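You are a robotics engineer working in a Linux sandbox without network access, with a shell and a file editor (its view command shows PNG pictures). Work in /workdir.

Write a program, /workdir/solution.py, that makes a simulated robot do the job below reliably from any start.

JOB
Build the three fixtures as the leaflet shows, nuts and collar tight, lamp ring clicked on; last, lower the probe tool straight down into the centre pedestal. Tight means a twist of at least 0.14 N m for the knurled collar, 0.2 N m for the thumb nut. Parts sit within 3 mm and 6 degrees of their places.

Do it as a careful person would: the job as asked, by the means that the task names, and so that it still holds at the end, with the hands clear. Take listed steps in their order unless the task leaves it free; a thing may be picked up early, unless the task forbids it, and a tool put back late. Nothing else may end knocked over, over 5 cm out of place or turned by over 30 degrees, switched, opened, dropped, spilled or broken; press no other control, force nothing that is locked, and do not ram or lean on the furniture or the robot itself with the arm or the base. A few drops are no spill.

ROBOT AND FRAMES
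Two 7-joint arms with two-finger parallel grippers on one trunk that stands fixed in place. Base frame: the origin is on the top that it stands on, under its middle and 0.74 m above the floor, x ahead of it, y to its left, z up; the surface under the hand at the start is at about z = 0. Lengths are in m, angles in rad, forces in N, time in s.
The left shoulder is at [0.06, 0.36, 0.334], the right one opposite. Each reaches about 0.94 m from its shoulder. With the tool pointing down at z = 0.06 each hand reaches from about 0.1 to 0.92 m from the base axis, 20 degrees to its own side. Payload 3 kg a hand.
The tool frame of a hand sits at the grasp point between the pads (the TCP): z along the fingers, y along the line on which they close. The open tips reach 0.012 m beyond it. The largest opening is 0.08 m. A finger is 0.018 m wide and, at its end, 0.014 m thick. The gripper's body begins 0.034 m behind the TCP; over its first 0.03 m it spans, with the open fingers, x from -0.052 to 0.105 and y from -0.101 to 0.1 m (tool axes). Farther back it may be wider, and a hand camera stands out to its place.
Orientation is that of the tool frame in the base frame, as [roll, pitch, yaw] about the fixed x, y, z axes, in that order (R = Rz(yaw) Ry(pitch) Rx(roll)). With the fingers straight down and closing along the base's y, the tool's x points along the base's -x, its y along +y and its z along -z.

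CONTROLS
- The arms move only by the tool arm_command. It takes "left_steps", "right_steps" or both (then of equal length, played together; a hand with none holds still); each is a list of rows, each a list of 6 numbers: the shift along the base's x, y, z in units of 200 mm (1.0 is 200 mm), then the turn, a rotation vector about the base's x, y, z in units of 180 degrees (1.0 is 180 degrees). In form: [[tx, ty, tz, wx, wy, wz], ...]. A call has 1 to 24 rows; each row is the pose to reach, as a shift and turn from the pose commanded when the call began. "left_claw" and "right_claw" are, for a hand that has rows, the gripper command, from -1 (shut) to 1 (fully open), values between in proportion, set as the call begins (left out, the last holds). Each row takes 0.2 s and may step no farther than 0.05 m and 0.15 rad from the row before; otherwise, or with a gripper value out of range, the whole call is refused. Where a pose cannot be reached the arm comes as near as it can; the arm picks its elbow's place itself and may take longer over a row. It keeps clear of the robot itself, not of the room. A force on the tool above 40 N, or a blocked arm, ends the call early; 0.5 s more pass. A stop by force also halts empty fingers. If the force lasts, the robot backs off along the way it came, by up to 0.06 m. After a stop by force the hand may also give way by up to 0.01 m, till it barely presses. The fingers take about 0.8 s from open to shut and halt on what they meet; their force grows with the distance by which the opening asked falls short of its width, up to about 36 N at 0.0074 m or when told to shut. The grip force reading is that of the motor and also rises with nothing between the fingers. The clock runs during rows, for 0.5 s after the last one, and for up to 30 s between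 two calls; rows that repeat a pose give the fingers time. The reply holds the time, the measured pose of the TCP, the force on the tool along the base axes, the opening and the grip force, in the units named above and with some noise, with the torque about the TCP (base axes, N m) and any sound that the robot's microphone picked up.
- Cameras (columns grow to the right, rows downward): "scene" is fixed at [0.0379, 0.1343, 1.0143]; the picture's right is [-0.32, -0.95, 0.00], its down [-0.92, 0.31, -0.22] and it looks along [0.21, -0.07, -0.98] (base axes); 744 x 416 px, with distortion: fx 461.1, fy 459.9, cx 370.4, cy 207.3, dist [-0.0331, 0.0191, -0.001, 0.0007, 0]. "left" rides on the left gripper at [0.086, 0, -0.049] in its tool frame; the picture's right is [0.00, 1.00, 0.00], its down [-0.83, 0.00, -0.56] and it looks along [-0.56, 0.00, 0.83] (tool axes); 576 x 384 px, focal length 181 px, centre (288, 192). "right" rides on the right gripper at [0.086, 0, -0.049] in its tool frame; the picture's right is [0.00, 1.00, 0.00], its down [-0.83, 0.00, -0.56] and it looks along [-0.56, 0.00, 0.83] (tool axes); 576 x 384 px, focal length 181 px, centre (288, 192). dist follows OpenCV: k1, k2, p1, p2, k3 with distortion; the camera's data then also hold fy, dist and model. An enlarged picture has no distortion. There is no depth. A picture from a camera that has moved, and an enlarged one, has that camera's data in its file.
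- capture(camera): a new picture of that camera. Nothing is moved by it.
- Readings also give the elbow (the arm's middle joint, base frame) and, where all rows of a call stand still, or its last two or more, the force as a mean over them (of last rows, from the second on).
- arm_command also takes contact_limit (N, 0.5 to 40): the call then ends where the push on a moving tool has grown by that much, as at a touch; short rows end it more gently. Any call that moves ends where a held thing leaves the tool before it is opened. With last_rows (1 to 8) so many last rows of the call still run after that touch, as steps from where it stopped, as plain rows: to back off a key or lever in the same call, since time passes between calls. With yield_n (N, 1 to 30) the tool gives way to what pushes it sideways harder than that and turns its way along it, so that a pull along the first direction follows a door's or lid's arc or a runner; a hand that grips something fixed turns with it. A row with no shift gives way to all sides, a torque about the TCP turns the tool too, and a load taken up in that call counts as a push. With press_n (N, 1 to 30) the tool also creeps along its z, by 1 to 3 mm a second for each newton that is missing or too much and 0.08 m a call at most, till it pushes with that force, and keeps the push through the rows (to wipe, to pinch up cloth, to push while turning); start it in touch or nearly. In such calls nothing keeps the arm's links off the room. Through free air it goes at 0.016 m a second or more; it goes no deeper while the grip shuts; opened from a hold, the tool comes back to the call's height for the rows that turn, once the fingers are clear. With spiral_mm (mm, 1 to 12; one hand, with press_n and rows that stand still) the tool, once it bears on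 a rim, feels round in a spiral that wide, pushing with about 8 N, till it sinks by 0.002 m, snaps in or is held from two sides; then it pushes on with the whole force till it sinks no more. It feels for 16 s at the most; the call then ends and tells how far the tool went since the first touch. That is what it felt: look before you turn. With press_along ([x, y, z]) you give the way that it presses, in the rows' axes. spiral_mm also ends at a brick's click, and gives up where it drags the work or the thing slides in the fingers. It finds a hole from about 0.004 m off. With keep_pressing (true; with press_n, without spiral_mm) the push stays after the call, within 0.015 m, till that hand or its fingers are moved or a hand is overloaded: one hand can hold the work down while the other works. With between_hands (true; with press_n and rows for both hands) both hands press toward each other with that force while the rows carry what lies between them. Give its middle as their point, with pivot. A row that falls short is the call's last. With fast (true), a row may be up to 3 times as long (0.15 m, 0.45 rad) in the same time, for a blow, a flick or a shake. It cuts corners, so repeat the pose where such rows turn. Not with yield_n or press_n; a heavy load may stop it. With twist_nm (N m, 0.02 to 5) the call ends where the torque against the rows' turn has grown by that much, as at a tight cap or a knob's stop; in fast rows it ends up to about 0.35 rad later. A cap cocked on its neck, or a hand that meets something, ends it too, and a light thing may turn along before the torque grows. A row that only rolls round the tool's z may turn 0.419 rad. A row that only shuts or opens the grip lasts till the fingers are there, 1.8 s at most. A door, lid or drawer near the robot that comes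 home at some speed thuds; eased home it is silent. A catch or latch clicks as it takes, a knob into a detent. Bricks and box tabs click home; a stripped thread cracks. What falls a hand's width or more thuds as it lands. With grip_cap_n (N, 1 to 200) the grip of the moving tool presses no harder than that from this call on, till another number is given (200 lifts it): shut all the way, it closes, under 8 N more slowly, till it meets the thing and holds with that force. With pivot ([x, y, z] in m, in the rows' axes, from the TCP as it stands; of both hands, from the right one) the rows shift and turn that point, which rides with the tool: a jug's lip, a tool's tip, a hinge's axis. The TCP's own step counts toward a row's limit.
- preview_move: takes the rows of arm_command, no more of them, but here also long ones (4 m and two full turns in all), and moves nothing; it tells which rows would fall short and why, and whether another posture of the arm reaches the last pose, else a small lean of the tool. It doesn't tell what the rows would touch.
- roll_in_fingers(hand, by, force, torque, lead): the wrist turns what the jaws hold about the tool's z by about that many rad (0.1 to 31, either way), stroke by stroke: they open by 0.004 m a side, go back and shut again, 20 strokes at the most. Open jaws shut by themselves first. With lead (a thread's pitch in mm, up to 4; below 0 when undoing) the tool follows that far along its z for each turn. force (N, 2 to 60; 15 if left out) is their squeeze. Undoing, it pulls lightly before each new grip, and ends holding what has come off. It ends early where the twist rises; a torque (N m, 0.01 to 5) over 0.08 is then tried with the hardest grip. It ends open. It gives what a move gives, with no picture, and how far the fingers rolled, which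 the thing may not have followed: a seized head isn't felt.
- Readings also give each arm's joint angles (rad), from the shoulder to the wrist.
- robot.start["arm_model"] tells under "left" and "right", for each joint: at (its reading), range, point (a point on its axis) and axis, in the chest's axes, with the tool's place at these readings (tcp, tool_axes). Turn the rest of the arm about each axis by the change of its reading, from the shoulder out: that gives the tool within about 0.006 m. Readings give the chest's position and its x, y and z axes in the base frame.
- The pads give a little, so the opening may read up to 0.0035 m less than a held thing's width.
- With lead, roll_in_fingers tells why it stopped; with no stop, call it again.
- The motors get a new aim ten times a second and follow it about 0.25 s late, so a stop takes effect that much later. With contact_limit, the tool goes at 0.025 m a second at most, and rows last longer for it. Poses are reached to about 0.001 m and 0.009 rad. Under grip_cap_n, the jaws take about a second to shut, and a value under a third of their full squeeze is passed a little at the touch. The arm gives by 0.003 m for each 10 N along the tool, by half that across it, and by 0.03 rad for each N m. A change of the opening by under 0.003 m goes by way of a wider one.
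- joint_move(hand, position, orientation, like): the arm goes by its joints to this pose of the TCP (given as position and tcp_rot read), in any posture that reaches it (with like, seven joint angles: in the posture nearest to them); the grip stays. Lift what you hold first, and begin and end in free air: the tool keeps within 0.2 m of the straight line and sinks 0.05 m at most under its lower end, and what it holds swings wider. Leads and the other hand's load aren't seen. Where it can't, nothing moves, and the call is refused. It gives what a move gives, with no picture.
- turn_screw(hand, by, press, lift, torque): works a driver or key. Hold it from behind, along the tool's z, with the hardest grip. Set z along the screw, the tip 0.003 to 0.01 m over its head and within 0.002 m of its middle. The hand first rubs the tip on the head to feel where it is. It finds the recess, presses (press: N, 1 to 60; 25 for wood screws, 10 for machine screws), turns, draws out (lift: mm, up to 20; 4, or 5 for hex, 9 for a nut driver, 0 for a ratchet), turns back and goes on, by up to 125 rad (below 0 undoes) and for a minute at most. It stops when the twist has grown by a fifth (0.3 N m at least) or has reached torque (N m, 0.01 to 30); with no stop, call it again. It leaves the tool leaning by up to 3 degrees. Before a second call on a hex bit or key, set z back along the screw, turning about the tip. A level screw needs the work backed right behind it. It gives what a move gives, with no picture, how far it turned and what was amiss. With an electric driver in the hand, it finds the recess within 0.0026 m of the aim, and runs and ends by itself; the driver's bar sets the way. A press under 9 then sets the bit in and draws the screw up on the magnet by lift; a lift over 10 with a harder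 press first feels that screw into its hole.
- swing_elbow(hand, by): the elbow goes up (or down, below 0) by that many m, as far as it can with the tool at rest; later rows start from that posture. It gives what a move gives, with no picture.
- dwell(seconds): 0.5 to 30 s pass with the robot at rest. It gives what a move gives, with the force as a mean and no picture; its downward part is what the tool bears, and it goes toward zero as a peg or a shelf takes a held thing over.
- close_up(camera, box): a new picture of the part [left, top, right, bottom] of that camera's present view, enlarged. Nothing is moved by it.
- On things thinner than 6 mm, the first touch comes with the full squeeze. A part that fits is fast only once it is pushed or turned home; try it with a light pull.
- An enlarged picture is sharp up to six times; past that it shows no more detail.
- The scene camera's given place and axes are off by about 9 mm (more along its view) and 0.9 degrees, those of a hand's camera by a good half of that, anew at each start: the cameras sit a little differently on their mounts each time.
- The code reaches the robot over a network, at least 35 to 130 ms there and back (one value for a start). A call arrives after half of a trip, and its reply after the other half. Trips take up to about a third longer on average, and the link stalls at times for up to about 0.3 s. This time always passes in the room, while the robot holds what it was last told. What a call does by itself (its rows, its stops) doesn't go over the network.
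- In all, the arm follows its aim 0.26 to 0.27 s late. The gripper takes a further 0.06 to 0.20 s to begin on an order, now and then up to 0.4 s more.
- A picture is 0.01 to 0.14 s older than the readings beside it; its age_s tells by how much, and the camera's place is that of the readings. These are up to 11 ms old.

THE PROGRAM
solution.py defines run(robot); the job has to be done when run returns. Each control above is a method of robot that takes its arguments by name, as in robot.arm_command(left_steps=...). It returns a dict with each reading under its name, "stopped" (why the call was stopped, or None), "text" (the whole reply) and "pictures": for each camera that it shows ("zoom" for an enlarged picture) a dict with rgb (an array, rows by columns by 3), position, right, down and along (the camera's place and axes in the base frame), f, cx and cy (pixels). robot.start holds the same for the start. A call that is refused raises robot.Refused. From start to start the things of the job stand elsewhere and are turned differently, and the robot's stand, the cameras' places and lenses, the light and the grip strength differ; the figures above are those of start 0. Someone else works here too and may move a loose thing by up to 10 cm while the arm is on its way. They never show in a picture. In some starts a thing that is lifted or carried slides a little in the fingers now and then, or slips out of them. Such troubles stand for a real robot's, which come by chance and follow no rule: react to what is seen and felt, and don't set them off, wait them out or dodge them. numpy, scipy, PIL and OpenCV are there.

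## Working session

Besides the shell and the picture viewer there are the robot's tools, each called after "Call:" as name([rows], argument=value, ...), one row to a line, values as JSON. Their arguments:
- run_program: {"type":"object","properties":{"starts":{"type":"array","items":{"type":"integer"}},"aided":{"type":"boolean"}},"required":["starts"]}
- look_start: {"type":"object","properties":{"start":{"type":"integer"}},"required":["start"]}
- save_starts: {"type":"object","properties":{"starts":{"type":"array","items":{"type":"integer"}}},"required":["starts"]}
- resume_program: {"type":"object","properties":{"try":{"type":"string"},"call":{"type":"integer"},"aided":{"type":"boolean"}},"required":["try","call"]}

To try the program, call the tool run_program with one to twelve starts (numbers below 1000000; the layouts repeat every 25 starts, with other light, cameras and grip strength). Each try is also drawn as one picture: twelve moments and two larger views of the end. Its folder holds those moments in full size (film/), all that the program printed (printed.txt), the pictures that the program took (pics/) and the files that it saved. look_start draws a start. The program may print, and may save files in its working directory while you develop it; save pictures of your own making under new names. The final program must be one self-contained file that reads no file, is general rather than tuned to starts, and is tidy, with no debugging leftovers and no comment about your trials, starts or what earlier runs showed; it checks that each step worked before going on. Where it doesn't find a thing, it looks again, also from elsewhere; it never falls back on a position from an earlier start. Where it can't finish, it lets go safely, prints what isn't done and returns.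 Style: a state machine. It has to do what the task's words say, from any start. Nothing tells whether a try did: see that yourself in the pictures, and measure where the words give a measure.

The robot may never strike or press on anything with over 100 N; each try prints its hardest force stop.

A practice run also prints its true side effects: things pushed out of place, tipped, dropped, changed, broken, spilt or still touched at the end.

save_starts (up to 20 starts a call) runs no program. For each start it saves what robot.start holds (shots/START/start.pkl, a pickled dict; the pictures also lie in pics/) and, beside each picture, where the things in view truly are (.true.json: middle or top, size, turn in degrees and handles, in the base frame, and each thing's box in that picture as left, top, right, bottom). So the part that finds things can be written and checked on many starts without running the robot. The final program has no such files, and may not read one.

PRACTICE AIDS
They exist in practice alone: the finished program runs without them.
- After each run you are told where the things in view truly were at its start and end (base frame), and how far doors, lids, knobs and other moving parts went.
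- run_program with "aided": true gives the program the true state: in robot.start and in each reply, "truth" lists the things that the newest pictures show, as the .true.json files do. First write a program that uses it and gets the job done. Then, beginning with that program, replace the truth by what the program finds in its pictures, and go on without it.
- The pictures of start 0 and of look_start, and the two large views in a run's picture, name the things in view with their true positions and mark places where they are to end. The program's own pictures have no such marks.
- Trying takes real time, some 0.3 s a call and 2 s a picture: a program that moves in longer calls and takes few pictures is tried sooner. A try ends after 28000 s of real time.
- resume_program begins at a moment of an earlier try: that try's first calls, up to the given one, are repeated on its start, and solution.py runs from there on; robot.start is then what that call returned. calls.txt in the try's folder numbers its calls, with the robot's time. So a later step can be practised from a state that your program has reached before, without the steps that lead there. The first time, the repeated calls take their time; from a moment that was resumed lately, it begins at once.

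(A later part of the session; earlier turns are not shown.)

```bash
cd /workdir && cat src/d_find.py src/e_arm.py
```

```text
# ---------------------------------------------------------------- searching the table

def tint_match(kind, colours, view):
    """How well colours (0 to 255) agree with the kind's tint, from 0 to 1."""
    logs = np.log(colours + 8) - view.grey
    tints = logs[..., ::2] - logs[..., 1:2]
    if not kind.tint.any():
        return np.clip(2 - np.linalg.norm(tints, axis=-1) / 0.16, 0, 1)
    way = unit(kind.tint)
    along, across = tints @ way, np.abs(tints @ [-way[1], way[0]])
    return np.clip(along / (0.25 * kind.tint @ way), 0, 1) * np.clip(2 - across / (0.22 * np.abs(along) + 0.02), 0, 1)


def paint_points(kind):
    xy = kind.paint.outline(kind.size / 12)[0]
    return np.c_[xy, np.full(len(xy), kind.paint.high)]


def tint_share(kind, pose, views):
    """The share of the thing's surface that shows its colour."""
    points = pose.to_world(paint_points(kind))
    shares = [np.zeros(1)]
    for view in views:
        pixels = view.project(points)[0]
        shares.append(tint_match(kind, view.sample(pixels), view)[view.inside(pixels)])
    return np.concatenate(shares).mean()


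def flatten(kind, views, z, low, high, pitch):
    """Edge directions and tint of the views on the level plane at height z; rows run along x."""
    xs, ys = (np.arange(low[k], high[k], pitch) for k in (0, 1))
    grid = np.stack(np.broadcast_arrays(xs[:, None], ys[None, :], z), -1)
    layers = np.zeros((3,) + grid.shape[:2], np.float32)
    for view in views:
        pixels = view.project(grid)[0]
        seen = view.inside(pixels, -0.5)
        if seen.any():
            image = view.sample(pixels)
            layers[:2, seen] = edge_field(image, 1.1)[seen].T
            layers[2, seen] = tint_match(kind, image[seen], view)
    return layers


def template(points, normals, paint, half, pitch):
    """What the layers of flatten() hold round a thing with these edge points and points of its colour."""
    kernel = np.zeros((2 * half + 1, 2 * half + 1, 3), np.float32)
    doubled = np.c_[normals[:, 1] ** 2 - normals[:, 0] ** 2, 2 * normals[:, 0] * normals[:, 1]]
    edge_cells, paint_cells = (tuple(np.clip(np.round(xy / pitch + half), 0, 2 * half).astype(int).T) for xy in (points, paint))
    np.add.at(kernel[..., :2], edge_cells, doubled / max(len(points), 1))
    np.add.at(kernel[..., 2], paint_cells, 0.5 / len(paint))
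    return kernel


def best_matches(layers, templates, radius, count=12):
    """The cells at which one of the templates matches the layers best, each with that template's number."""
    scores = [sum(cv2.filter2D(layers[k], -1, kernel[..., k], borderType=cv2.BORDER_CONSTANT) for k in range(3)) for kernel in templates]
    best, numbers = np.max(scores, 0), np.argmax(scores, 0)
    for _ in range(count):
        i, j = np.unravel_index(best.argmax(), best.shape)
        if best[i, j] < 0.5:
            return
        yield np.array([i, j]), numbers[i, j]
        best[max(i - radius, 0):i + radius + 1, max(j - radius, 0):j + radius + 1] = 0


def candidates(kind, views, zone, foot=0.0):
    """Level poses in the zone (two corners) at which edges and tint best match the thing's face."""
    pitch = MM if kind.size < 25 * MM else 1.5 * MM if kind.size < 90 * MM else 3 * MM
    low, high = np.min(zone, 0) - kind.size, np.max(zone, 0) + kind.size
    yaws = np.arange(0, kind.period, 2.5 * pitch / kind.size) if kind.period else np.zeros(1)
    face = [p.outline(pitch / 2) for p in kind.shape if p.kind not in ("bulk", "under") and abs(p.high - kind.face) < 2 * MM]
    outline = [np.vstack(x) for x in zip(*face)] + [kind.paint.outline(pitch)[0]]
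    templates = (template(*(xy @ turn(UP * yaw)[:2, :2].T for xy in outline), int(kind.size / pitch) + 2, pitch) for yaw in yaws)
    for cell, number in best_matches(flatten(kind, views, foot + kind.face, low, high, pitch), templates, int(0.3 * kind.size / pitch) + 2):
        yield Pose.level(np.r_[low + cell * pitch, foot], yaws[number])


def toppled_candidates(kind, rest, view, foot):
    """Poses at which edges and tint in the view best match the thing as it looks after toppling."""
    pitch = MM if kind.reach < 25 * MM else 1.5 * MM
    z = foot + rest.to_world(kind.middle)[2]
    corners = view.on_plane(view.size * [(0, 0), (0, 1), (1, 0), (1, 1), (0.5, 0.5)], z)[:, :2]
    centre = corners[-1]
    low, high = np.maximum(corners.min(0), centre - 0.16), np.minimum(corners.max(0), centre + 0.16)
    span = 2 * np.pi if rest.tilt < 170 * DEG else kind.period
    yaws = np.arange(0, span, 2.5 * pitch / kind.reach) if span else np.zeros(1)
    free = copy(view)
    free.blockers = []

    def look(yaw):
        pose = Pose.level(np.r_[centre, foot], yaw) * rest
        points, tangents, _ = visible_edges(kind.shape, pose, free, pitch)
        points, ahead, paint = (view.on_plane(view.project(pose.to_world(local))[0], z)[:, :2] - centre
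                                for local in (points, points + tangents * 0.1 * MM, paint_points(kind)))
        return template(points, unit(ahead - points + 1e-12)[:, ::-1] * [1, -1], paint, int(1.3 * kind.reach / pitch), pitch)

    for cell, number in best_matches(flatten(kind, [view], z, low, high, pitch), map(look, yaws), int(0.4 * kind.reach / pitch) + 2):
        yield Pose.level(np.r_[low + cell * pitch, foot], yaws[number]) * rest


def clashes(kind, pose, things):
    """Whether a thing at this pose would stand in, or right under, one of the others."""
    points = pose.to_world(kind.skin[::3])
    for other in things:
        local = other.pose.to_local(points)
        if other.kind is LEAFLET:
            inside = (np.abs(local[:, 0]) < 0.215) & (local[:, 2] < 0)
        else:
            inside = distance(other.kind.shape, local) < -2 * MM
        if inside.mean() > 0.08:
            return True
    return False


def spins(kind, pose):
    """The pose, and the turns of it about its own axis in which only small features differ."""
    stride = 20 * DEG if kind is CORE and pose.tilt < 30 * DEG else np.pi
    return [pose * Pose.level((0, 0, 0), yaw) for yaw in np.arange(0, max(kind.period - DEG, DEG), stride)]


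def lookalikes(kind, pose):
    """The poses in which the thing has much the same outline."""
    poses = [pose]
    if kind.toppled and (pose.tilt > 30 * DEG or kind.toppled[-1].tilt > 170 * DEG):
        poses.append(pose.turned([0, np.pi, 0], kind.middle))
    return [spin for each in poses for spin in spins(kind, each)]


def plausible(kind, poses, views, things, share=0.5):
    """Those of the poses that show the thing's colour and are not taken by other things."""
    return (pose for pose in poses if tint_share(kind, pose, views) > share and not clashes(kind, pose, things))


def find_loose(kind, views, zone, things, foot=0.0):
    """The best fit of a loose part that stands at the height foot, or None."""
    spread = [3 * MM, 3 * MM, 0.2 * MM, 0.002, 0.002, 0.1]
    if kind is STEEL:
        spread[2:5] = 10 * MM, 0.3, 0.3
    fits = []
    for start in islice(plausible(kind, candidates(kind, views, zone, foot), views, things), 3):
        fits += [fit_shape(kind.shape, pose, views, spread, 2 * MM) for pose in spins(kind, start)]
        if max(fit.support for fit in fits) > 0.72:
            break
    return max((fit for fit in fits if fit.support > 0.42), key=lambda fit: fit.support, default=None)


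def find_toppled(kind, views, things, foot=0.0):
    """Fits of a part that has fallen over and lies at the height foot."""
    spread = [3 * MM, 3 * MM, 0.5 * MM, 0.01, 0.01, 0.1]
    return [fit_shape(kind.shape, start, views, spread, 2 * MM, pivot=start.to_world(kind.middle))
            for rest in kind.toppled for view in views
            for start in islice(plausible(kind, toppled_candidates(kind, rest, view, foot), views, things), 2)]


def find_rack(kind, views, zone, things):
    """The best fit of a rack together with what it holds, or None."""
    shape = kind.shape + [prism for part, u, z in SLOTS.get(kind, ()) for prism in moved(part.shape, u, z)]
    steps = step_grid((27 * MM, 1.5 * MM), (18 * MM, 1.5 * MM), 0, 0, 0, (3 * DEG, 1.5 * DEG))
    starts = plausible(kind, candidates(kind, views, zone), views, things, 0.25)
    fits = [search_shape(shape, start * Pose.level((0, 0, 0), yaw), views, steps,
                         [3 * MM, 3 * MM, 0.2 * MM, 0.002, 0.002, 0.05], start.R, keep=1)
            for start in islice(starts, 2) for yaw in ((0, np.pi) if kind in SLOTS else (0,))]
    return max((fit for fit in fits if fit.support > 0.4), key=lambda fit: fit.support, default=None)


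def find_plate(views):
    """The level pose of the base plate, if all the views agree on it, or None."""
    steps = step_grid((15 * MM, 1.5 * MM), (15 * MM, 1.5 * MM), (8 * MM, 4 * MM), 0, 0, 0)
    zone = np.array([(0.15, -0.3), (0.5, 0.3)])
    for start in chain(*(islice(candidates(BASE_PLATE, [view], zone), 3) for view in views)):
        pose = Pose.level(start.p, wrap(start.yaw + np.pi / 2, np.pi) - np.pi / 2)
        fits = [search_shape(BASE_PLATE.shape, pose, [view], steps, [0.01, 0.01, 0.01, 0.02, 0.02, 0.03], keep=1) for view in views]
        if np.mean([fit.support for fit in fits]) > 0.54:
            return Pose.level(np.mean([fit.pose.p for fit in fits], 0) * [1, 1, 0], np.mean([fit.pose.yaw for fit in fits]))
    return None


def find_leaflet(views, plate):
    """The best fit of the leaflet, which stands beyond the base plate and faces the robot."""
    guess = plate * Pose((0, 0.17, 0), turn([LEAFLET_SLOPE, 0, 0]))
    steps = step_grid((0.2, 4 * MM), (0.075, 3 * MM), 0, 0, 0, (18 * DEG, DEG))
    spread = [5 * MM, 5 * MM, 0.3 * MM, 0.02, 0.002, 0.03]
    starts = scan_shape(LEAFLET.shape, guess, views, steps, plate.R, keep=4)
    return max((fit_shape(LEAFLET.shape, start, views, spread, 4 * MM, plate.R) for start in starts), key=lambda fit: fit.support)


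def calibrate(views, plate):
    """Where the camera sits on its mount and where the base plate lies, from views of the plate's lines."""
    sets = []
    for view in views:
        steps = step_grid((18 * MM, 1.5 * MM), (18 * MM, 1.5 * MM), (8 * MM, 4 * MM), 0, 0, 0)
        fit = search_shape(BASE_PLATE.shape, plate, [view], steps, [0.01, 0.01, 0.01, 0.02, 0.02, 0.03], pivot=view.hand.p * [1, 1, 0])
        if fit.support > 0.45:
            edges = Edges(BASE_PLATE.shape, fit.pose, view, MM, 3 * MM)
            edges.match(0.5 * MM)
            edges.weight *= (np.abs(edges.errors(fit.pose)) < 0.4 * MM) * np.where(edges.owners > 0, 1, 0.1)
            sets.append(edges)
    if len(sets) < len(views) - 1:
        return None
    spread = np.array([8 * MM] * 3 + [DEG] * 3 + [20 * MM, 20 * MM, 0.2 * MM, 0.1 * DEG, 0.1 * DEG, 3 * DEG])

    def placed(x):
        return CAMERA * Pose(x[:3], turn(x[3:6])), nudged(plate, x[6:], np.eye(3), plate.p)

    def errors(x):
        mount, pose = placed(x)
        misses = [e.errors(pose, e.view.hand * mount) * e.weight / np.linalg.norm(e.weight) for e in sets]
        return np.r_[np.concatenate(misses) / (0.12 * MM), x / spread]

    solved = least_squares(errors, np.zeros(12), x_scale=spread)
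    return placed(solved.x)


# ---------------------------------------------------------------- the arms

# The hand frame is the tool frame turned over: z runs up the fingers, the camera sits at -x.
FLIP = np.diag([-1.0, 1.0, -1.0])
CAMERA = Pose([-0.086, 0, 0.049], turn([0, -np.arcsin(0.5617), 0]) @ np.array([[0, 1, 0], [1, 0, 0], [0, 0, -1.0]]))
FOCAL, PICTURE = 181.1, np.array([576, 384])
FULL_OPENING = 80 * MM
TIP = 12 * MM
NO_WAY = "there is no way there"


def gripper(opening):
    """The hand as prisms in the hand frame, the two fingertips last."""
    half = opening / MM / 2
    shape = [box(32, 101, 12, 34, 100, kind="bulk"), box(12, 20, 2, 39, 75, u=41, kind="bulk"),
             box(10, 13, 2, 42, 72, u=-86, kind="bulk"), box(38, 13, 2, 54, 75, u=-70, kind="bulk"),
             rod(55, 100, 250, kind="bulk")]
    for half_u, half_v, low, high in ((10.5, 13, 18, 34), (10.5, 10, 5, 18), (9, 7, -12, 5)):
        shape += [box(half_u, half_v, 1, low, high, v=side * (half + half_v), kind="bulk") for side in (-1, 1)]
    return shape


def hand_pose(p, yaw, lean=0.0):
    """lean > 0 points the fingers toward the camera's side."""
    return Pose(p, turn(UP * yaw) @ turn([0, lean, 0]))


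Shot = namedtuple("Shot", "picture pose opening")


class Link:
    """The robot with its newest readings and the sounds that it has heard."""

    def __init__(self, robot):
        self.robot, self.readings, self.heard = robot, robot.start, ""

    def call(self, control, **arguments):
        reply = getattr(self.robot, control)(**arguments)
        if "left_position" in reply:
            self.readings = reply
        self.heard += "".join(line for line in reply["text"].splitlines() if line.startswith("heard"))
        return reply


class Chain:
    """The seven joints of an arm."""

    def __init__(self, model, chest):
        self.at, self.axes = np.array(model["at"]), unit(np.array(model["axis"]))
        self.points = np.add(model["point"], chest)
        self.low, self.high = np.transpose(model["range"]) + [[0.02], [-0.02]]
        self.hand = Pose(np.add(model["tcp"], chest), Rotation.from_matrix(np.transpose(model["tool_axes"])).as_matrix() @ FLIP)

    def forward(self, joints):
        """The hand's pose, and how it changes with each joint."""
        link, axes, points = Pose(), [], []
        for R, axis, point in zip(turn(self.axes * (joints - self.at)[:, None]), self.axes, self.points):
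            axes.append(link.R @ axis)
            points.append(link.to_world(point))
            link = link * Pose(point - R @ point, R)
        hand = link * self.hand
        return hand, np.hstack([np.cross(axes, hand.p - points) / 0.3, axes]).T

    def solve(self, pose, joints):
        """The joint angles near these that reach the pose, or None."""
        for _ in range(25):
            hand, slope = self.forward(joints)
            miss = np.r_[(pose.p - hand.p) / 0.3, turn_of(pose.R @ hand.R.T)]
            if np.linalg.norm(miss) < 0.004:
                return joints
            for _ in range(2):
                change = slope.T @ np.linalg.solve(slope @ slope.T + 3e-4 * np.eye(6), miss)
                slope = slope * ~((joints <= self.low) & (change < 0) | (joints >= self.high) & (change > 0))
            joints = np.clip(joints + change * min(1, 0.3 / np.abs(change).max()), self.low, self.high)
        return None

    def follow(self, joints, poses):
        """The joint angles after going through the poses, or None."""
        for pose in poses:
            if joints is not None:
                joints = self.solve(pose, joints)
        return joints


class Arm:
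    """One arm with its gripper and camera. Its poses are hand frames; aim is the one last commanded."""

    def __init__(self, link, hand):
        self.link, self.hand = link, hand
        self.side = 1 if hand == "left" else -1
        start = link.robot.start
        self.chain = Chain(start["arm_model"][hand], start["chest position"])
        self.shoulder = self.chain.points[0]
        self.base = self.shoulder * [1, 1, 0]
        self.mount, self.aim = CAMERA, self.pose
        self.shots = [Shot(start["pictures"][hand], self.pose, self.opening)]
        self.match_readings()

    def reading(self, name):
        return self.link.readings[f"{self.hand}_{name}"]

    @property
    def pose(self):
        R = Rotation.from_euler("xyz", self.reading("tcp_rot")).as_matrix()
        return Pose(self.reading("position"), R @ FLIP)

    @property
    def opening(self):
        return self.reading("opening")

    @property
    def joints(self):
        return np.array(self.reading("joint angles"))

    def bearing(self, point):
        return np.arctan2(point[1] - self.base[1], point[0] - self.base[0])

    def roll(self, pose):
        """The hand's yaw as seen from the arm's base, on the branch that the last joint can reach."""
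        middle = -45 * DEG * self.side
        return wrap(pose.yaw - self.bearing(pose.p) - middle) + middle

    def between(self, a, b, stride):
        """Poses from a to b along an arc round the arm's base, no more than the stride (shift, turn) apart."""
        ends = np.array([np.r_[np.linalg.norm((pose.p - self.base)[:2]), self.bearing(pose.p), pose.p[2], self.roll(pose),
                               turn_of(turn(-UP * pose.yaw) @ pose.R)] for pose in (a, b)])
        change = ends[1] - ends[0]
        if abs(wrap(change[3])) < 25 * DEG:
            change[3] = wrap(change[3])
        length = np.linalg.norm(change[:3] * [1, ends[:, 0].max(), 1])
        angle = np.hypot(change[1] + change[3], np.linalg.norm(change[4:])) + 0.3 * np.linalg.norm(change[4:])
        n = max(int(np.ceil(max(length / stride[0], angle / stride[1]))), 1)
        rows = ends[0] + np.arange(1, n + 1)[:, None] / n * change
        return [Pose(self.base + [r * np.cos(bearing), r * np.sin(bearing), z], turn(UP * (bearing + roll)) @ turn(swing))
                for r, bearing, z, roll, *swing in rows]

    def trace(self, path, stride=(0.03, 0.3)):
        poses = list(path[:1])
        for pose in path[1:]:
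            poses += self.between(poses[-1], pose, stride)
        return poses

    def posture(self, path):
        """Joint angles at the start and the end of the path, with the elbow upright, or None."""
        seed = np.array([-self.side * self.bearing(path[0].p), 0, 0, 2.4, 0, 0.7, self.side * self.roll(path[0])])
        first = self.chain.solve(path[0], seed)
        last = self.chain.follow(first, self.trace(path))
        if last is None or max(first[3], last[3]) > self.chain.high[3] - 0.015 or abs(last[2]) > 0.9:
            return None
        return first, last

    def steps(self, start, poses):
        rows = [np.r_[(pose.p - start.p) / 0.2, turn_of(pose.R @ start.R.T) / np.pi] for pose in poses]
        return {f"{self.hand}_steps": np.round(rows, 6).tolist()}

    def move(self, *path, opening=None, speed=0.22, rest=0, **options):
        """Goes through the poses of the path and rests there for so many rows. Returns why it was stopped, or None."""
        poses = self.trace((self.aim,) + path, (speed * 0.2, 0.14))
        poses += poses[-1:] * rest
        if opening is not None:
            options[f"{self.hand}_claw"] = float(np.clip(2 * opening / FULL_OPENING - 1, -1, 1))
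        for k in range(0, len(poses) - 1, 24):
            reply = self.link.call("arm_command", **self.steps(poses[k], poses[k + 1:k + 25]), **options)
            stopped = reply["stopped"] or (NO_WAY if "out of reach" in reply["text"] else None)
            if stopped:
                break
        self.aim, way = poses[-1], poses[-1].p - poses[0].p
        if stopped and "contact_limit" in options:
            self.aim = self.aim.shifted(way * ((self.pose.p - self.aim.p) @ way) / (way @ way))
        if "press_n" in options or np.linalg.norm(self.aim.p - self.pose.p) > 5 * MM:
            self.aim = self.pose
        return stopped

    def swing(self, goal, joints):
        """Goes to the goal by turning the joints evenly to these angles. Returns why it was stopped, or None."""
        legs = int(np.abs(joints - self.joints)[:6].max() / 1.1) + 1
        for number, like in enumerate(np.linspace(self.joints, joints, legs + 1)[1:], 1):
            pose = goal if number == legs else self.chain.forward(like)[0]
            try:
                stopped = self.link.call("joint_move", hand=self.hand, position=pose.p.tolist(), like=like.tolist(),
                                         orientation=Rotation.from_matrix(pose.R @ FLIP).as_euler("xyz").tolist())["stopped"]
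            except self.link.robot.Refused:
                return NO_WAY
            self.aim = self.pose if stopped else pose
            if stopped:
                return stopped
        return None

    def settle(self, pose, above=UP):
        """Comes down to the pose in shrinking steps and works off what is missing, as finely as the arm steps."""
        gap = np.linalg.norm(pose.p - self.aim.p)
        self.move(*[pose.shifted(above * back * MM) for back in (20, 9, 4, 1.5, 0) if back * MM < max(gap - MM, 5 * MM)])
        raised = pose.shifted(above * 2 * MM)
        for share in (0.3, 0.6, 0.6):
            miss, swing = self.pose.p - pose.p, turn_of(self.pose.R @ pose.R.T)
            if np.abs(miss).max() < 0.75 * MM and np.abs(swing).max() < 0.5 * DEG:
                break
            self.aim = Pose(pose.p + share * miss, turn(share * swing) @ pose.R)
            self.move(raised, pose, raised, pose)

    def touch(self, pose, force):
        """Creeps toward the pose until it meets that force. Returns why it was stopped, or None."""
        return self.move(pose, speed=0.0125, contact_limit=force)

    def set_opening(self, opening):
        return self.move(self.aim, opening=opening)

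    def slack(self, pose):
        """A quick measure of how far the pose is from the limits of the elbow and the last joint."""
        flange, axis = pose.to_world(UP * 0.207), pose.R[:, 2]
        inward = self.shoulder + UP * 0.1 - flange
        span = np.linalg.norm(flange + 0.088 * unit(inward - axis * (inward @ axis)) - self.shoulder)
        return min(span - 0.221, (0.705 - span) / 2, (155 * DEG - abs(self.roll(pose) + 45 * DEG * self.side)) / 10)

    def can_follow(self, *path):
        poses = self.trace((self.aim,) + path)
        return "every row is in reach" in self.link.call("preview_move", **self.steps(poses[0], poses[1:25]))["text"]

    def eye_at(self, point, yaw, lean=0.0):
        """The hand pose that puts the camera at the point."""
        pose = hand_pose((0, 0, 0), yaw, lean)
        return pose.shifted(point - (pose * CAMERA).p)

    def match_readings(self):
        """Finds by how much the places given with the pictures differ from the arm's readings."""
        given = [given_camera(shot.picture) for shot in self.shots]
        misses = [camera.p - (shot.pose * CAMERA).p for camera, shot in zip(given, self.shots)]
        rows = [np.c_[np.eye(3), camera.R[:, 2]] for camera in given] + [[0, 0, 0.1, 0]]
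        x = np.linalg.lstsq(np.vstack(rows), np.r_[np.concatenate(misses), 0], rcond=None)[0]
        self.bias, self.given_mount = x[:3], CAMERA * Pose(UP * x[3])

    def view(self, shot):
        hand = given_camera(shot.picture).shifted(-self.bias) * self.given_mount.inv()
        return View(shot.picture, hand, self.mount, [(hand, gripper(shot.opening))])

    def shoot(self, window=None):
        """A picture, or an enlarged window (left, top, right, bottom) of it."""
        if window is None:
            picture = self.link.call("capture", camera=self.hand)["pictures"][self.hand]
        else:
            picture = self.link.call("close_up", camera=self.hand, box=[int(x) for x in window])["pictures"]["zoom"]
        return Shot(picture, self.pose, self.opening)

    def look(self, points, margin=4):
        """The sharpest picture that shows all the points."""
        q = (self.pose * self.mount).to_local(np.atleast_2d(points))
        pixels = np.clip(PICTURE / 2 + FOCAL * q[:, :2] / np.maximum(q[:, 2:], 0.01), 0, PICTURE)
        low, high = pixels.min(0) - margin, pixels.max(0) + margin
        size = np.ceil(np.clip(((high - low) / PICTURE).max(), 1 / 6, 1) * 192) * PICTURE / 192
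        corner = np.clip(np.round((low + high - size) / 2), 0, PICTURE - size)
        return self.shoot(np.r_[corner, corner + size])
```

```bash
cd /workdir && cat src/f_plan.py
```

```text
# ---------------------------------------------------------------- the steps of the leaflet

Grip = namedtuple("Grip", "pose width")
CLEARANCE = 8 * MM


def closing_ways(widths):
    """The hand's yaws at which the jaws fit round a part of these widths, each with the width that they meet."""
    ways = [(way * DEG, widths[way // 90 % len(widths)] * MM) for way in range(0, 360, 15 if len(widths) == 1 else 90)]
    return [(way, width) for way, width in ways if width + CLEARANCE < FULL_OPENING]


def tip_drop(lean):
    """How far the lowest edge of a leaning finger is below the TCP."""
    cos, sin = np.cos(lean), abs(np.sin(lean))
    return max(TIP * cos + 6 * MM * sin, 9 * MM * (cos + sin))


class Step:
    """How one part goes onto its host. Places and widths are in mm.

    seat: where the part's foot ends, and entry: the height at which it first meets anything (host's frame).
    tips: where the fingertips hold the part (its own frame); they may also be a way along u.
    widths: how wide it is there, across v and across u; a round part has one.
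    waist: the height at which the other hand holds it to pass it over, and its widths there if they differ.
    thread: how far a screwed part is screwed down, and twist: the torque that it is to hold.
    click: the push that snaps a part on.
    """

    def __init__(self, part, host, seat, entry, tips, widths, waist, along=0, thread=0, twist=0.0, click=0.0):
        self.part, self.host, self.thread, self.twist, self.click = part, host, thread * MM, twist, click
        self.seat, self.depth = Pose(np.array(seat) * MM), (entry - seat[2]) * MM
        self.tips = [np.add(tips, (u, 0, 0)) * MM for u in sorted({0, -along, along})]
        self.waists = [np.array([u, 0, waist[0]]) * MM for u in {-along, along}]
        self.ways, self.waist_ways = closing_ways(widths), closing_ways(waist[1:] or widths)

    def grips(self, lean=0.0):
        """Hand poses in the part's frame that hold it from its top."""
        return [Grip(hand_pose(tips + UP * tip_drop(lean), way, lean), width) for tips in self.tips for way, width in self.ways]

    def waist_grips(self, pose, lean):
        """Hand poses in the part's frame that take it by the waist, from above, as it lies at this pose."""
        floor, grips = self.part.lowest(pose) + 1.2 * MM, []
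        for way, width in self.waist_ways:
            across = pose.R @ turn(UP * way)[:, 1]
            if abs(across[2]) > (0.14 if len(self.waist_ways) > 4 else 0.4):
                continue
            along = unit(np.cross(across, UP))
            frame = np.c_[along, across, np.cross(along, across)]
            for waist in pose.to_world(self.waists):
                depth = min(7 * MM, waist[2] - floor - abs(across[2]) * (width / 2 + 18 * MM))
                hand = Pose(waist, frame) * hand_pose(UP * (tip_drop(lean) - depth), 0, lean)
                grips.append(Grip(pose.inv() * hand, width))
        return grips


STEPS = [
    Step(ROTARY, BASE_PLATE, (-118.2, 0, 12), 37, (0, 0, 2), (52, 92), (6,), along=28),
    Step(PEDESTAL, BASE_PLATE, (0, 11, 12), 22, (0, -11, 18), (27.2, 27.2), (2.5, 79.8, 60.8)),
    Step(NEST, BASE_PLATE, (122, 0, 11.7), 38, (0, 0, 2), (51.8, 103.6), (6,), along=34),
    Step(NUTS[0], BASE_PLATE, (-86.2, 0, 24), 37, (0, 0, 8), (24.4,), (12,), thread=6, twist=0.2),
    Step(NUTS[1], BASE_PLATE, (158.7, 0, 24.4), 38, (0, 0, 10.5), (24.4,), (12,), thread=6, twist=0.2),
    Step(CHROME, ROTARY, (-14, 0, 4.2), 12, (0, 0, 20), (19.8,), (6,)),
    Step(STEEL, ROTARY, (-14, 0, 12), 40, (0, 0, 0.7), (37.8, 43.6), (2.5,)),
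    Step(CORE, CHROME, (0, 0, 13), 36, (0, 0, 24.5), (17.6,), (6, 13.6)),
    Step(BLUE_RING, CHROME, (0, 0, 12.9), 44, (0, 0, 1.2), (29.8,), (4.5,)),
    Step(CONTACT, PEDESTAL, (0, -11, 10), 39.7, (0, 0, 31), (10.6,), (10,)),
    Step(CELL, PEDESTAL, (0, 25.3, 6.3), 15, (0, 0, 15.5), (14.1,), (0,)),
    Step(BARREL, PEDESTAL, (0, -11, 19.7), 50.5, (0, 0, 44), (17,), (22,)),
    Step(COLLAR, BARREL, (0, 0, 14.3), 62, (0, 0, 6), (27.2,), (6.5,), thread=4, twist=0.14),
    Step(LAMP_RING, BARREL, (0, 0, 55), 62, (0, 0, 1.2), (22.6,), (5,), thread=2, click=20),
    Step(HOUSING, NEST, (-16, 0, 8.6), 12.6, (0, 0, 5.5), (39.8, 61.6), (7,)),
    Step(KEY, CORE, (0, 0, 10.4), 30.8, (0, 0, 47), (21.4, 99), (24, 16.7, 16.7)),
    Step(STYLUS, HOUSING, (16, 5, 1.8), 14.4, (0, 0, 55), (20.7, 99), (33.5, 14.2, 14.2)),
    Step(PROBE, LAMP_RING, (0, 0, -24.6), 10, (0, 0, 52), (19.8, 99), (31.5, 12.7, 12.7)),
]


# ---------------------------------------------------------------- planning

HOVER = Pose(UP * 45 * MM)
STAND_OFF = Pose(UP * 70 * MM)
MEETING = np.array([0.43, 0, 0.33])
Purpose = Enum("Purpose", "SEAT FETCH PASS DRAG")
Plan = namedtuple("Plan", "arm grip goal purpose sequel", defaults=[None])
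LEANS = np.array([-25, -15, 0, 15, 25, 35, 40, 45, 50, 55]) * DEG
Route = namedtuple("Route", "up over joints_over joints_at_end")


def room(hand, opening, points):
    """The gap between the hand and the nearest of the points, or the table."""
    shape = gripper(opening)
    up = hand.R[2]
    lows = [hand.p[2] + up[:2] @ p.centre - np.abs(up[:2]) @ p.half + min(up[2] * p.low, up[2] * p.high) for p in shape]
    local = hand.to_local(points[points[:, 2] > min(lows) - 0.2 * MM])
    local = local[(np.abs(local[:, :2]) < 0.125).all(1)]
    return min(distance(shape, local).min(initial=0.02), min(lows[:-2]))


def part_room(kind, pose, points):
    """The gap between a part and the nearest of the points."""
    local = pose.to_local(points)
    return distance(kind.shape, local[np.linalg.norm(local[:, :2], axis=1) < kind.size + 0.03]).min(initial=0.03)


def same_hold(kind, a, b):
    """Whether two grips differ only by a turn after which the part looks the same."""
    return np.allclose(a.pose.p, b.pose.p) and (not kind.period or abs(wrap(a.pose.yaw - b.pose.yaw, kind.period)) < DEG)


def hands_fit(giver, taker):
    """Whether one hand can close on a part that the other holds, and the other then let go."""
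    for moving, still in ((taker, giver), (giver, taker)):
        points = still.pose.to_world(skin(gripper(still.width - MM)))
        for back, opening in ((0, 0), (0, CLEARANCE), (0.01, CLEARANCE), (0.025, CLEARANCE)):
            if distance(gripper(moving.width + opening), (moving.pose * Pose(UP * back)).to_local(points)).min() < 0.2 * MM:
                return False
    return True


def easiest(rated):
    return [entry[1] for entry in sorted(rated, key=lambda entry: entry[0])]


class Scene:
    """Where the things were last seen, and the ways between them."""

    def __init__(self, arms):
        self.arms, self.things = arms, {}
        self.columns = np.vstack([skin([rod(100, 0, 160)], 8 * MM) + arm.base for arm in arms])

    def __getitem__(self, kind):
        return self.things[kind].pose

    def __setitem__(self, kind, pose):
        self.things[kind] = Thing(kind, pose)

    def others(self, *kinds):
        return [thing for kind, thing in self.things.items() if kind not in kinds]

    def obstacles(self, *kinds, near=None):
        """Points on the arms' bases and on all things but these."""
        points = np.vstack([self.columns] + [thing.points for thing in self.others(*kinds)])
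        return points if near is None else points[np.linalg.norm((points - near)[:, :2], axis=1) < 0.21]

    def blockers(self, kind, point):
        """The things that may hide a part of this one."""
        return [(thing.pose, thing.kind.shape) for thing in self.others(kind, LEAFLET)
                if np.linalg.norm(thing.pose.p - point) < thing.kind.size + kind.reach + 0.06]

    def seat(self, step):
        return Pose.level((self[step.host] * step.seat).p, self[BASE_PLATE].yaw)

    def route(self, arm, start, joints, path, opening, load=None):
        """The lowest clear way from the start to the path: up along the fingers, across by the joints, then down.

        load: a kind and its pose in the hand.
        """
        points = self.obstacles(*load[:1] if load else ())

        def clear(hand):
            if load and min(part_room(load[0], hand * load[1], points), load[0].lowest(hand * load[1])) < 12 * MM:
                return False
            return room(hand.shifted(-UP * 0.012), opening, points) > 3 * MM

        for height in np.arange(min(start.p[2], path[0].p[2]), 0.4, 0.012):
            up, over = (pose * Pose(UP * max(height - pose.p[2], 0) / max(pose.R[2, 2], 0.5)) for pose in (start, path[0]))
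            if not (clear(up) and clear(over)):
                continue
            first, arrival = arm.chain.follow(joints, arm.trace([start, up])), arm.posture([over] + path)
            if first is not None and arrival:
                count = int(np.abs(arrival[0] - first) @ [40, 40, 30, 30, 15, 15, 7]) + 2
                if all(clear(arm.chain.forward(angles)[0]) for angles in np.linspace(first, arrival[0], count)[1:-1]):
                    return Route(up, over, *arrival)
        return None

    @staticmethod
    def effort(arm, pose, grip, points):
        """How awkward it is for the arm to take this grip on a part at this pose."""
        hand = pose * grip.pose
        slack = min(arm.slack(hand), arm.slack(hand * HOVER))
        if slack < 0 or hand.tilt > 60 * DEG:
            return np.inf
        gap = np.inf
        for back in (0, 0.015, 0.04):
            gap = min(gap, room(hand * Pose(UP * back), grip.width + CLEARANCE, points))
            if gap < 2 * MM:
                return np.inf
        apart = np.linalg.norm((hand.to_world(UP * 0.27) - arm.base * [1, -1, 1])[:2])
        return ((max(14 * MM - gap, 0) / (4 * MM)) ** 2 + (max(30 * MM - slack, 0) / (12 * MM)) ** 2 + (max(0.28 - apart, 0) / 0.03) ** 2
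                + (arm.roll(hand) / 1.5) ** 2 + (np.linalg.norm(hand.p - arm.base) / 0.4) ** 2 + abs(grip.pose.p[0]) / 0.012)

    def rated_grips(self, step, arm, pose, grips):
        points = self.obstacles(step.part, near=pose.p)
        rated = [(self.effort(arm, pose, grip, points), grip) for grip in grips]
        return [(effort, grip) for effort, grip in rated if effort < np.inf]

    def viewpoints(self, kind):
        """Arms and hand poses from which to look closely at a thing, the easiest first."""
        spot = Pose(self[kind].to_world(kind.middle))
        points = self.obstacles(near=spot.p)
        views = [(arm, Grip(hand_pose((0, 0, 0), way * DEG, lean * DEG) * Pose(UP * (0.06 + kind.reach / 2)), 0.04))
                 for arm in self.arms for way in range(0, 360, 30) for lean in (0, 20, 40)]
        rated = [(self.effort(arm, spot, grip, points), (arm, spot * grip.pose)) for arm, grip in views]
        return easiest(entry for entry in rated if entry[0] < np.inf)

    def places(self, step):
        """For each arm, the rated grips with which it can seat the part."""
        return {arm: self.rated_grips(step, arm, self.seat(step), step.grips()) for arm in self.arms}

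    def assembly_plans(self, step, pose, places):
        """Ways to take the part from this pose straight to its seat, the easiest first."""
        seat, plans = self.seat(step), []
        for arm in self.arms:
            for effort, grip in self.rated_grips(step, arm, pose, step.grips()) if places[arm] else ():
                ends = [(more + 0.2 * abs(wrap((seat * end.pose).yaw - (pose * grip.pose).yaw)), end.pose)
                        for more, end in places[arm] if same_hold(step.part, end, grip)]
                if ends:
                    more, end = min(ends, key=lambda rated: rated[0])
                    plans.append((effort + more, Plan(arm, grip, seat * end * grip.pose.inv(), Purpose.SEAT)))
        return easiest(plans)

    def free_spots(self, step, places):
        """Level poses on the table from which the part can go to its seat, the nearest first."""
        kind = step.part
        spots = step_grid((0.15, 0.025), (0.475, 0.025), 0) + [0.29, 0, 0]
        spots = spots[cKDTree(self.obstacles(kind)[:, :2]).query(spots[:, :2])[0] > min(kind.size, 0.03) + 0.022]
        for spot in spots[np.argsort(np.linalg.norm(spots - self[kind].p, axis=1))]:
            goal = Pose.level(spot, self[BASE_PLATE].yaw)
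            if (min(np.linalg.norm(spot - arm.base) for arm in self.arms) > 0.335
                    and part_room(kind, goal, self.obstacles(kind, near=spot)) > 18 * MM and self.assembly_plans(step, goal, places)):
                yield goal

    def picks(self, step, pose, by_waist=False):
        """Rated pairs of an arm and a grip, upright or leaning, that take the part at this pose."""
        for lean in LEANS:
            grips = step.grips(lean)
            if by_waist:
                grips = [grip for grip in step.waist_grips(pose, lean) if grip.pose.tilt > 120 * DEG]
            for arm in self.arms:
                for effort, grip in self.rated_grips(step, arm, pose, grips):
                    yield effort + ((pose * grip.pose).tilt / (20 * DEG)) ** 2, (arm, grip)

    def set_down(self, step, arm, grip, spots):
        """A plan to put the held part on the first of the spots that suits the grip, or None."""
        kind, yaw = step.part, self[step.part].yaw - arm.bearing(self[step.part].p)
        for spot in spots:
            turns = [spot.yaw] if kind.period else yaw + arm.bearing(spot.p) + np.array([0, 1, -1, 2]) * np.pi / 2
            for goal in (Pose.level(spot.p, turned) for turned in turns):
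                if self.effort(arm, goal, grip, self.obstacles(kind, near=goal.p)) < 14:
                    return Plan(arm, grip, goal, Purpose.FETCH)
        return None

    def fetch_plans(self, step, places):
        """Ways to lift an awkward part to a free spot."""
        picks = easiest(self.picks(step, self[step.part]))
        spots = list(islice(self.free_spots(step, places), 14)) if picks else []
        return filter(None, (self.set_down(step, arm, grip, spots) for arm, grip in picks))

    @staticmethod
    def meeting(giver, given, taker, taken):
        """The part's pose in free air at which both arms reach their grips, or None."""
        half = np.arccos(np.clip(given.pose.R[:, 2] @ taken.pose.R[:, 2], -1, 1)) / 2
        slant, wanted = turn([-taker.side * half, 0, 0]), turn([-giver.side * half, 0, 0])[:, 2]
        poses = [Pose(MEETING, slant @ turn(UP * roll * DEG)) * taken.pose.inv() for roll in range(0, 360, 15)]
        for pose in sorted(poses, key=lambda pose: -wanted @ (pose * given.pose).R[:, 2]):
            if wanted @ (pose * given.pose).R[:, 2] > 0.93 and all(
                    arm.posture([pose * grip.pose * STAND_OFF, pose * grip.pose]) for arm, grip in ((giver, given), (taker, taken))):
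                return pose
        return None

    def pass_plans(self, step, places):
        """Ways to pick up a toppled part and pass it to the other hand, which takes it by its top."""
        seat, kind = self.seat(step), step.part
        for giver, given in easiest(self.picks(step, self[kind], by_waist=True)):
            taker = self.arms[giver is self.arms[0]]
            for taken in step.grips():
                crosswise = kind.size > 0.04 or abs(taken.pose.R[:, 1] @ given.pose.R[:, 1]) < 0.14 or abs(taken.pose.R[:, 1] @ given.pose.R[:, 1]) > 0.99
                meeting = crosswise and hands_fit(given, taken) and self.meeting(giver, given, taker, taken)
                if not meeting:
                    continue
                ends = [end.pose for end in easiest(places[taker]) if same_hold(kind, end, taken)]
                if ends and kind is not CORE:
                    sequel = Plan(taker, taken, seat * ends[0] * taken.pose.inv(), Purpose.SEAT)
                else:
                    sequel = kind not in TOOLS and self.set_down(step, taker, taken, islice(self.free_spots(step, places), 14))
                if sequel:
                    yield Plan(giver, given, meeting, Purpose.PASS, sequel)

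    def presses(self, kind):
        """Arms and poses of the shut hand with the edge of its fingertips on the part, the easiest first."""
        thing, rated = self.things[kind], []
        middle, points = thing.pose.to_world(kind.middle), self.obstacles(kind, near=thing.pose.p)
        column = UP * np.arange(kind.reach, -kind.reach, -0.5 * MM)[:, None]
        for offset in step_grid((0.018, 0.006), (0.018, 0.006), 0):
            depth = distance(kind.shape, thing.pose.to_local(middle + offset + column))
            if depth.min() > -2 * MM:
                continue
            spot = middle + offset + column[np.argmax(depth < 0)]
            for arm in self.arms:
                for yaw, lean in step_grid((150 * DEG, 30 * DEG), (20 * DEG, 5 * DEG)) + [arm.bearing(spot), 35 * DEG]:
                    hand = hand_pose(spot, yaw, lean) * Pose((-7.5 * MM, 0, 11 * MM))
                    rated.append((np.linalg.norm(offset) + spot[2] + 0.004 * (abs(arm.roll(hand)) + lean)
                                  + 0.05 * np.linalg.norm(spot - arm.base), (arm, hand)))
        return ((arm, hand) for arm, hand in easiest(rated) if arm.slack(hand) > 0 and room(hand.shifted(UP * 3 * MM), 0, thing.points) > 0
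                and room(hand.shifted(-UP * 3 * MM), 0, points) > 2 * MM)

    def drag_plans(self, step):
        """Ways to slide a part that cannot be gripped to a place where it can."""
        pose, kind = self[step.part], step.part
        presses, points = list(islice(self.presses(kind), 80)), self.obstacles(kind, near=pose.p)
        others = np.vstack([thing.points for thing in self.others(kind)])
        tree = cKDTree(others[others[:, 2] > kind.lowest(pose) + 4 * MM])

        def crowding(offset):
            return np.count_nonzero(tree.query(self.things[kind].points + offset, distance_upper_bound=6 * MM)[0] < np.inf)

        for length in np.arange(0.04, 0.17, 0.02) if presses else ():
            for way in sorted(range(-180, 180, 20), key=abs):
                shift = turn(UP * (presses[0][0].bearing(pose.p) + way * DEG))[:, 0] * length
                lane, goal = np.linspace(0, 1, 9)[1:, None] * shift, pose.shifted(shift)
                if crowding(shift) or max(map(crowding, lane)) > crowding(0):
                    continue
                if any(effort < 14 for effort, _ in self.picks(step, goal, pose.tilt > 70 * DEG)):
                    for arm, hand in presses:
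                        if all(arm.slack(hand.shifted(offset)) > 0 and room(hand.shifted(offset - UP * 3 * MM), 0, points) > 2 * MM
                               for offset in lane):
                            yield Plan(arm, Grip(pose.inv() * hand, -CLEARANCE), goal, Purpose.DRAG)
                            break
```

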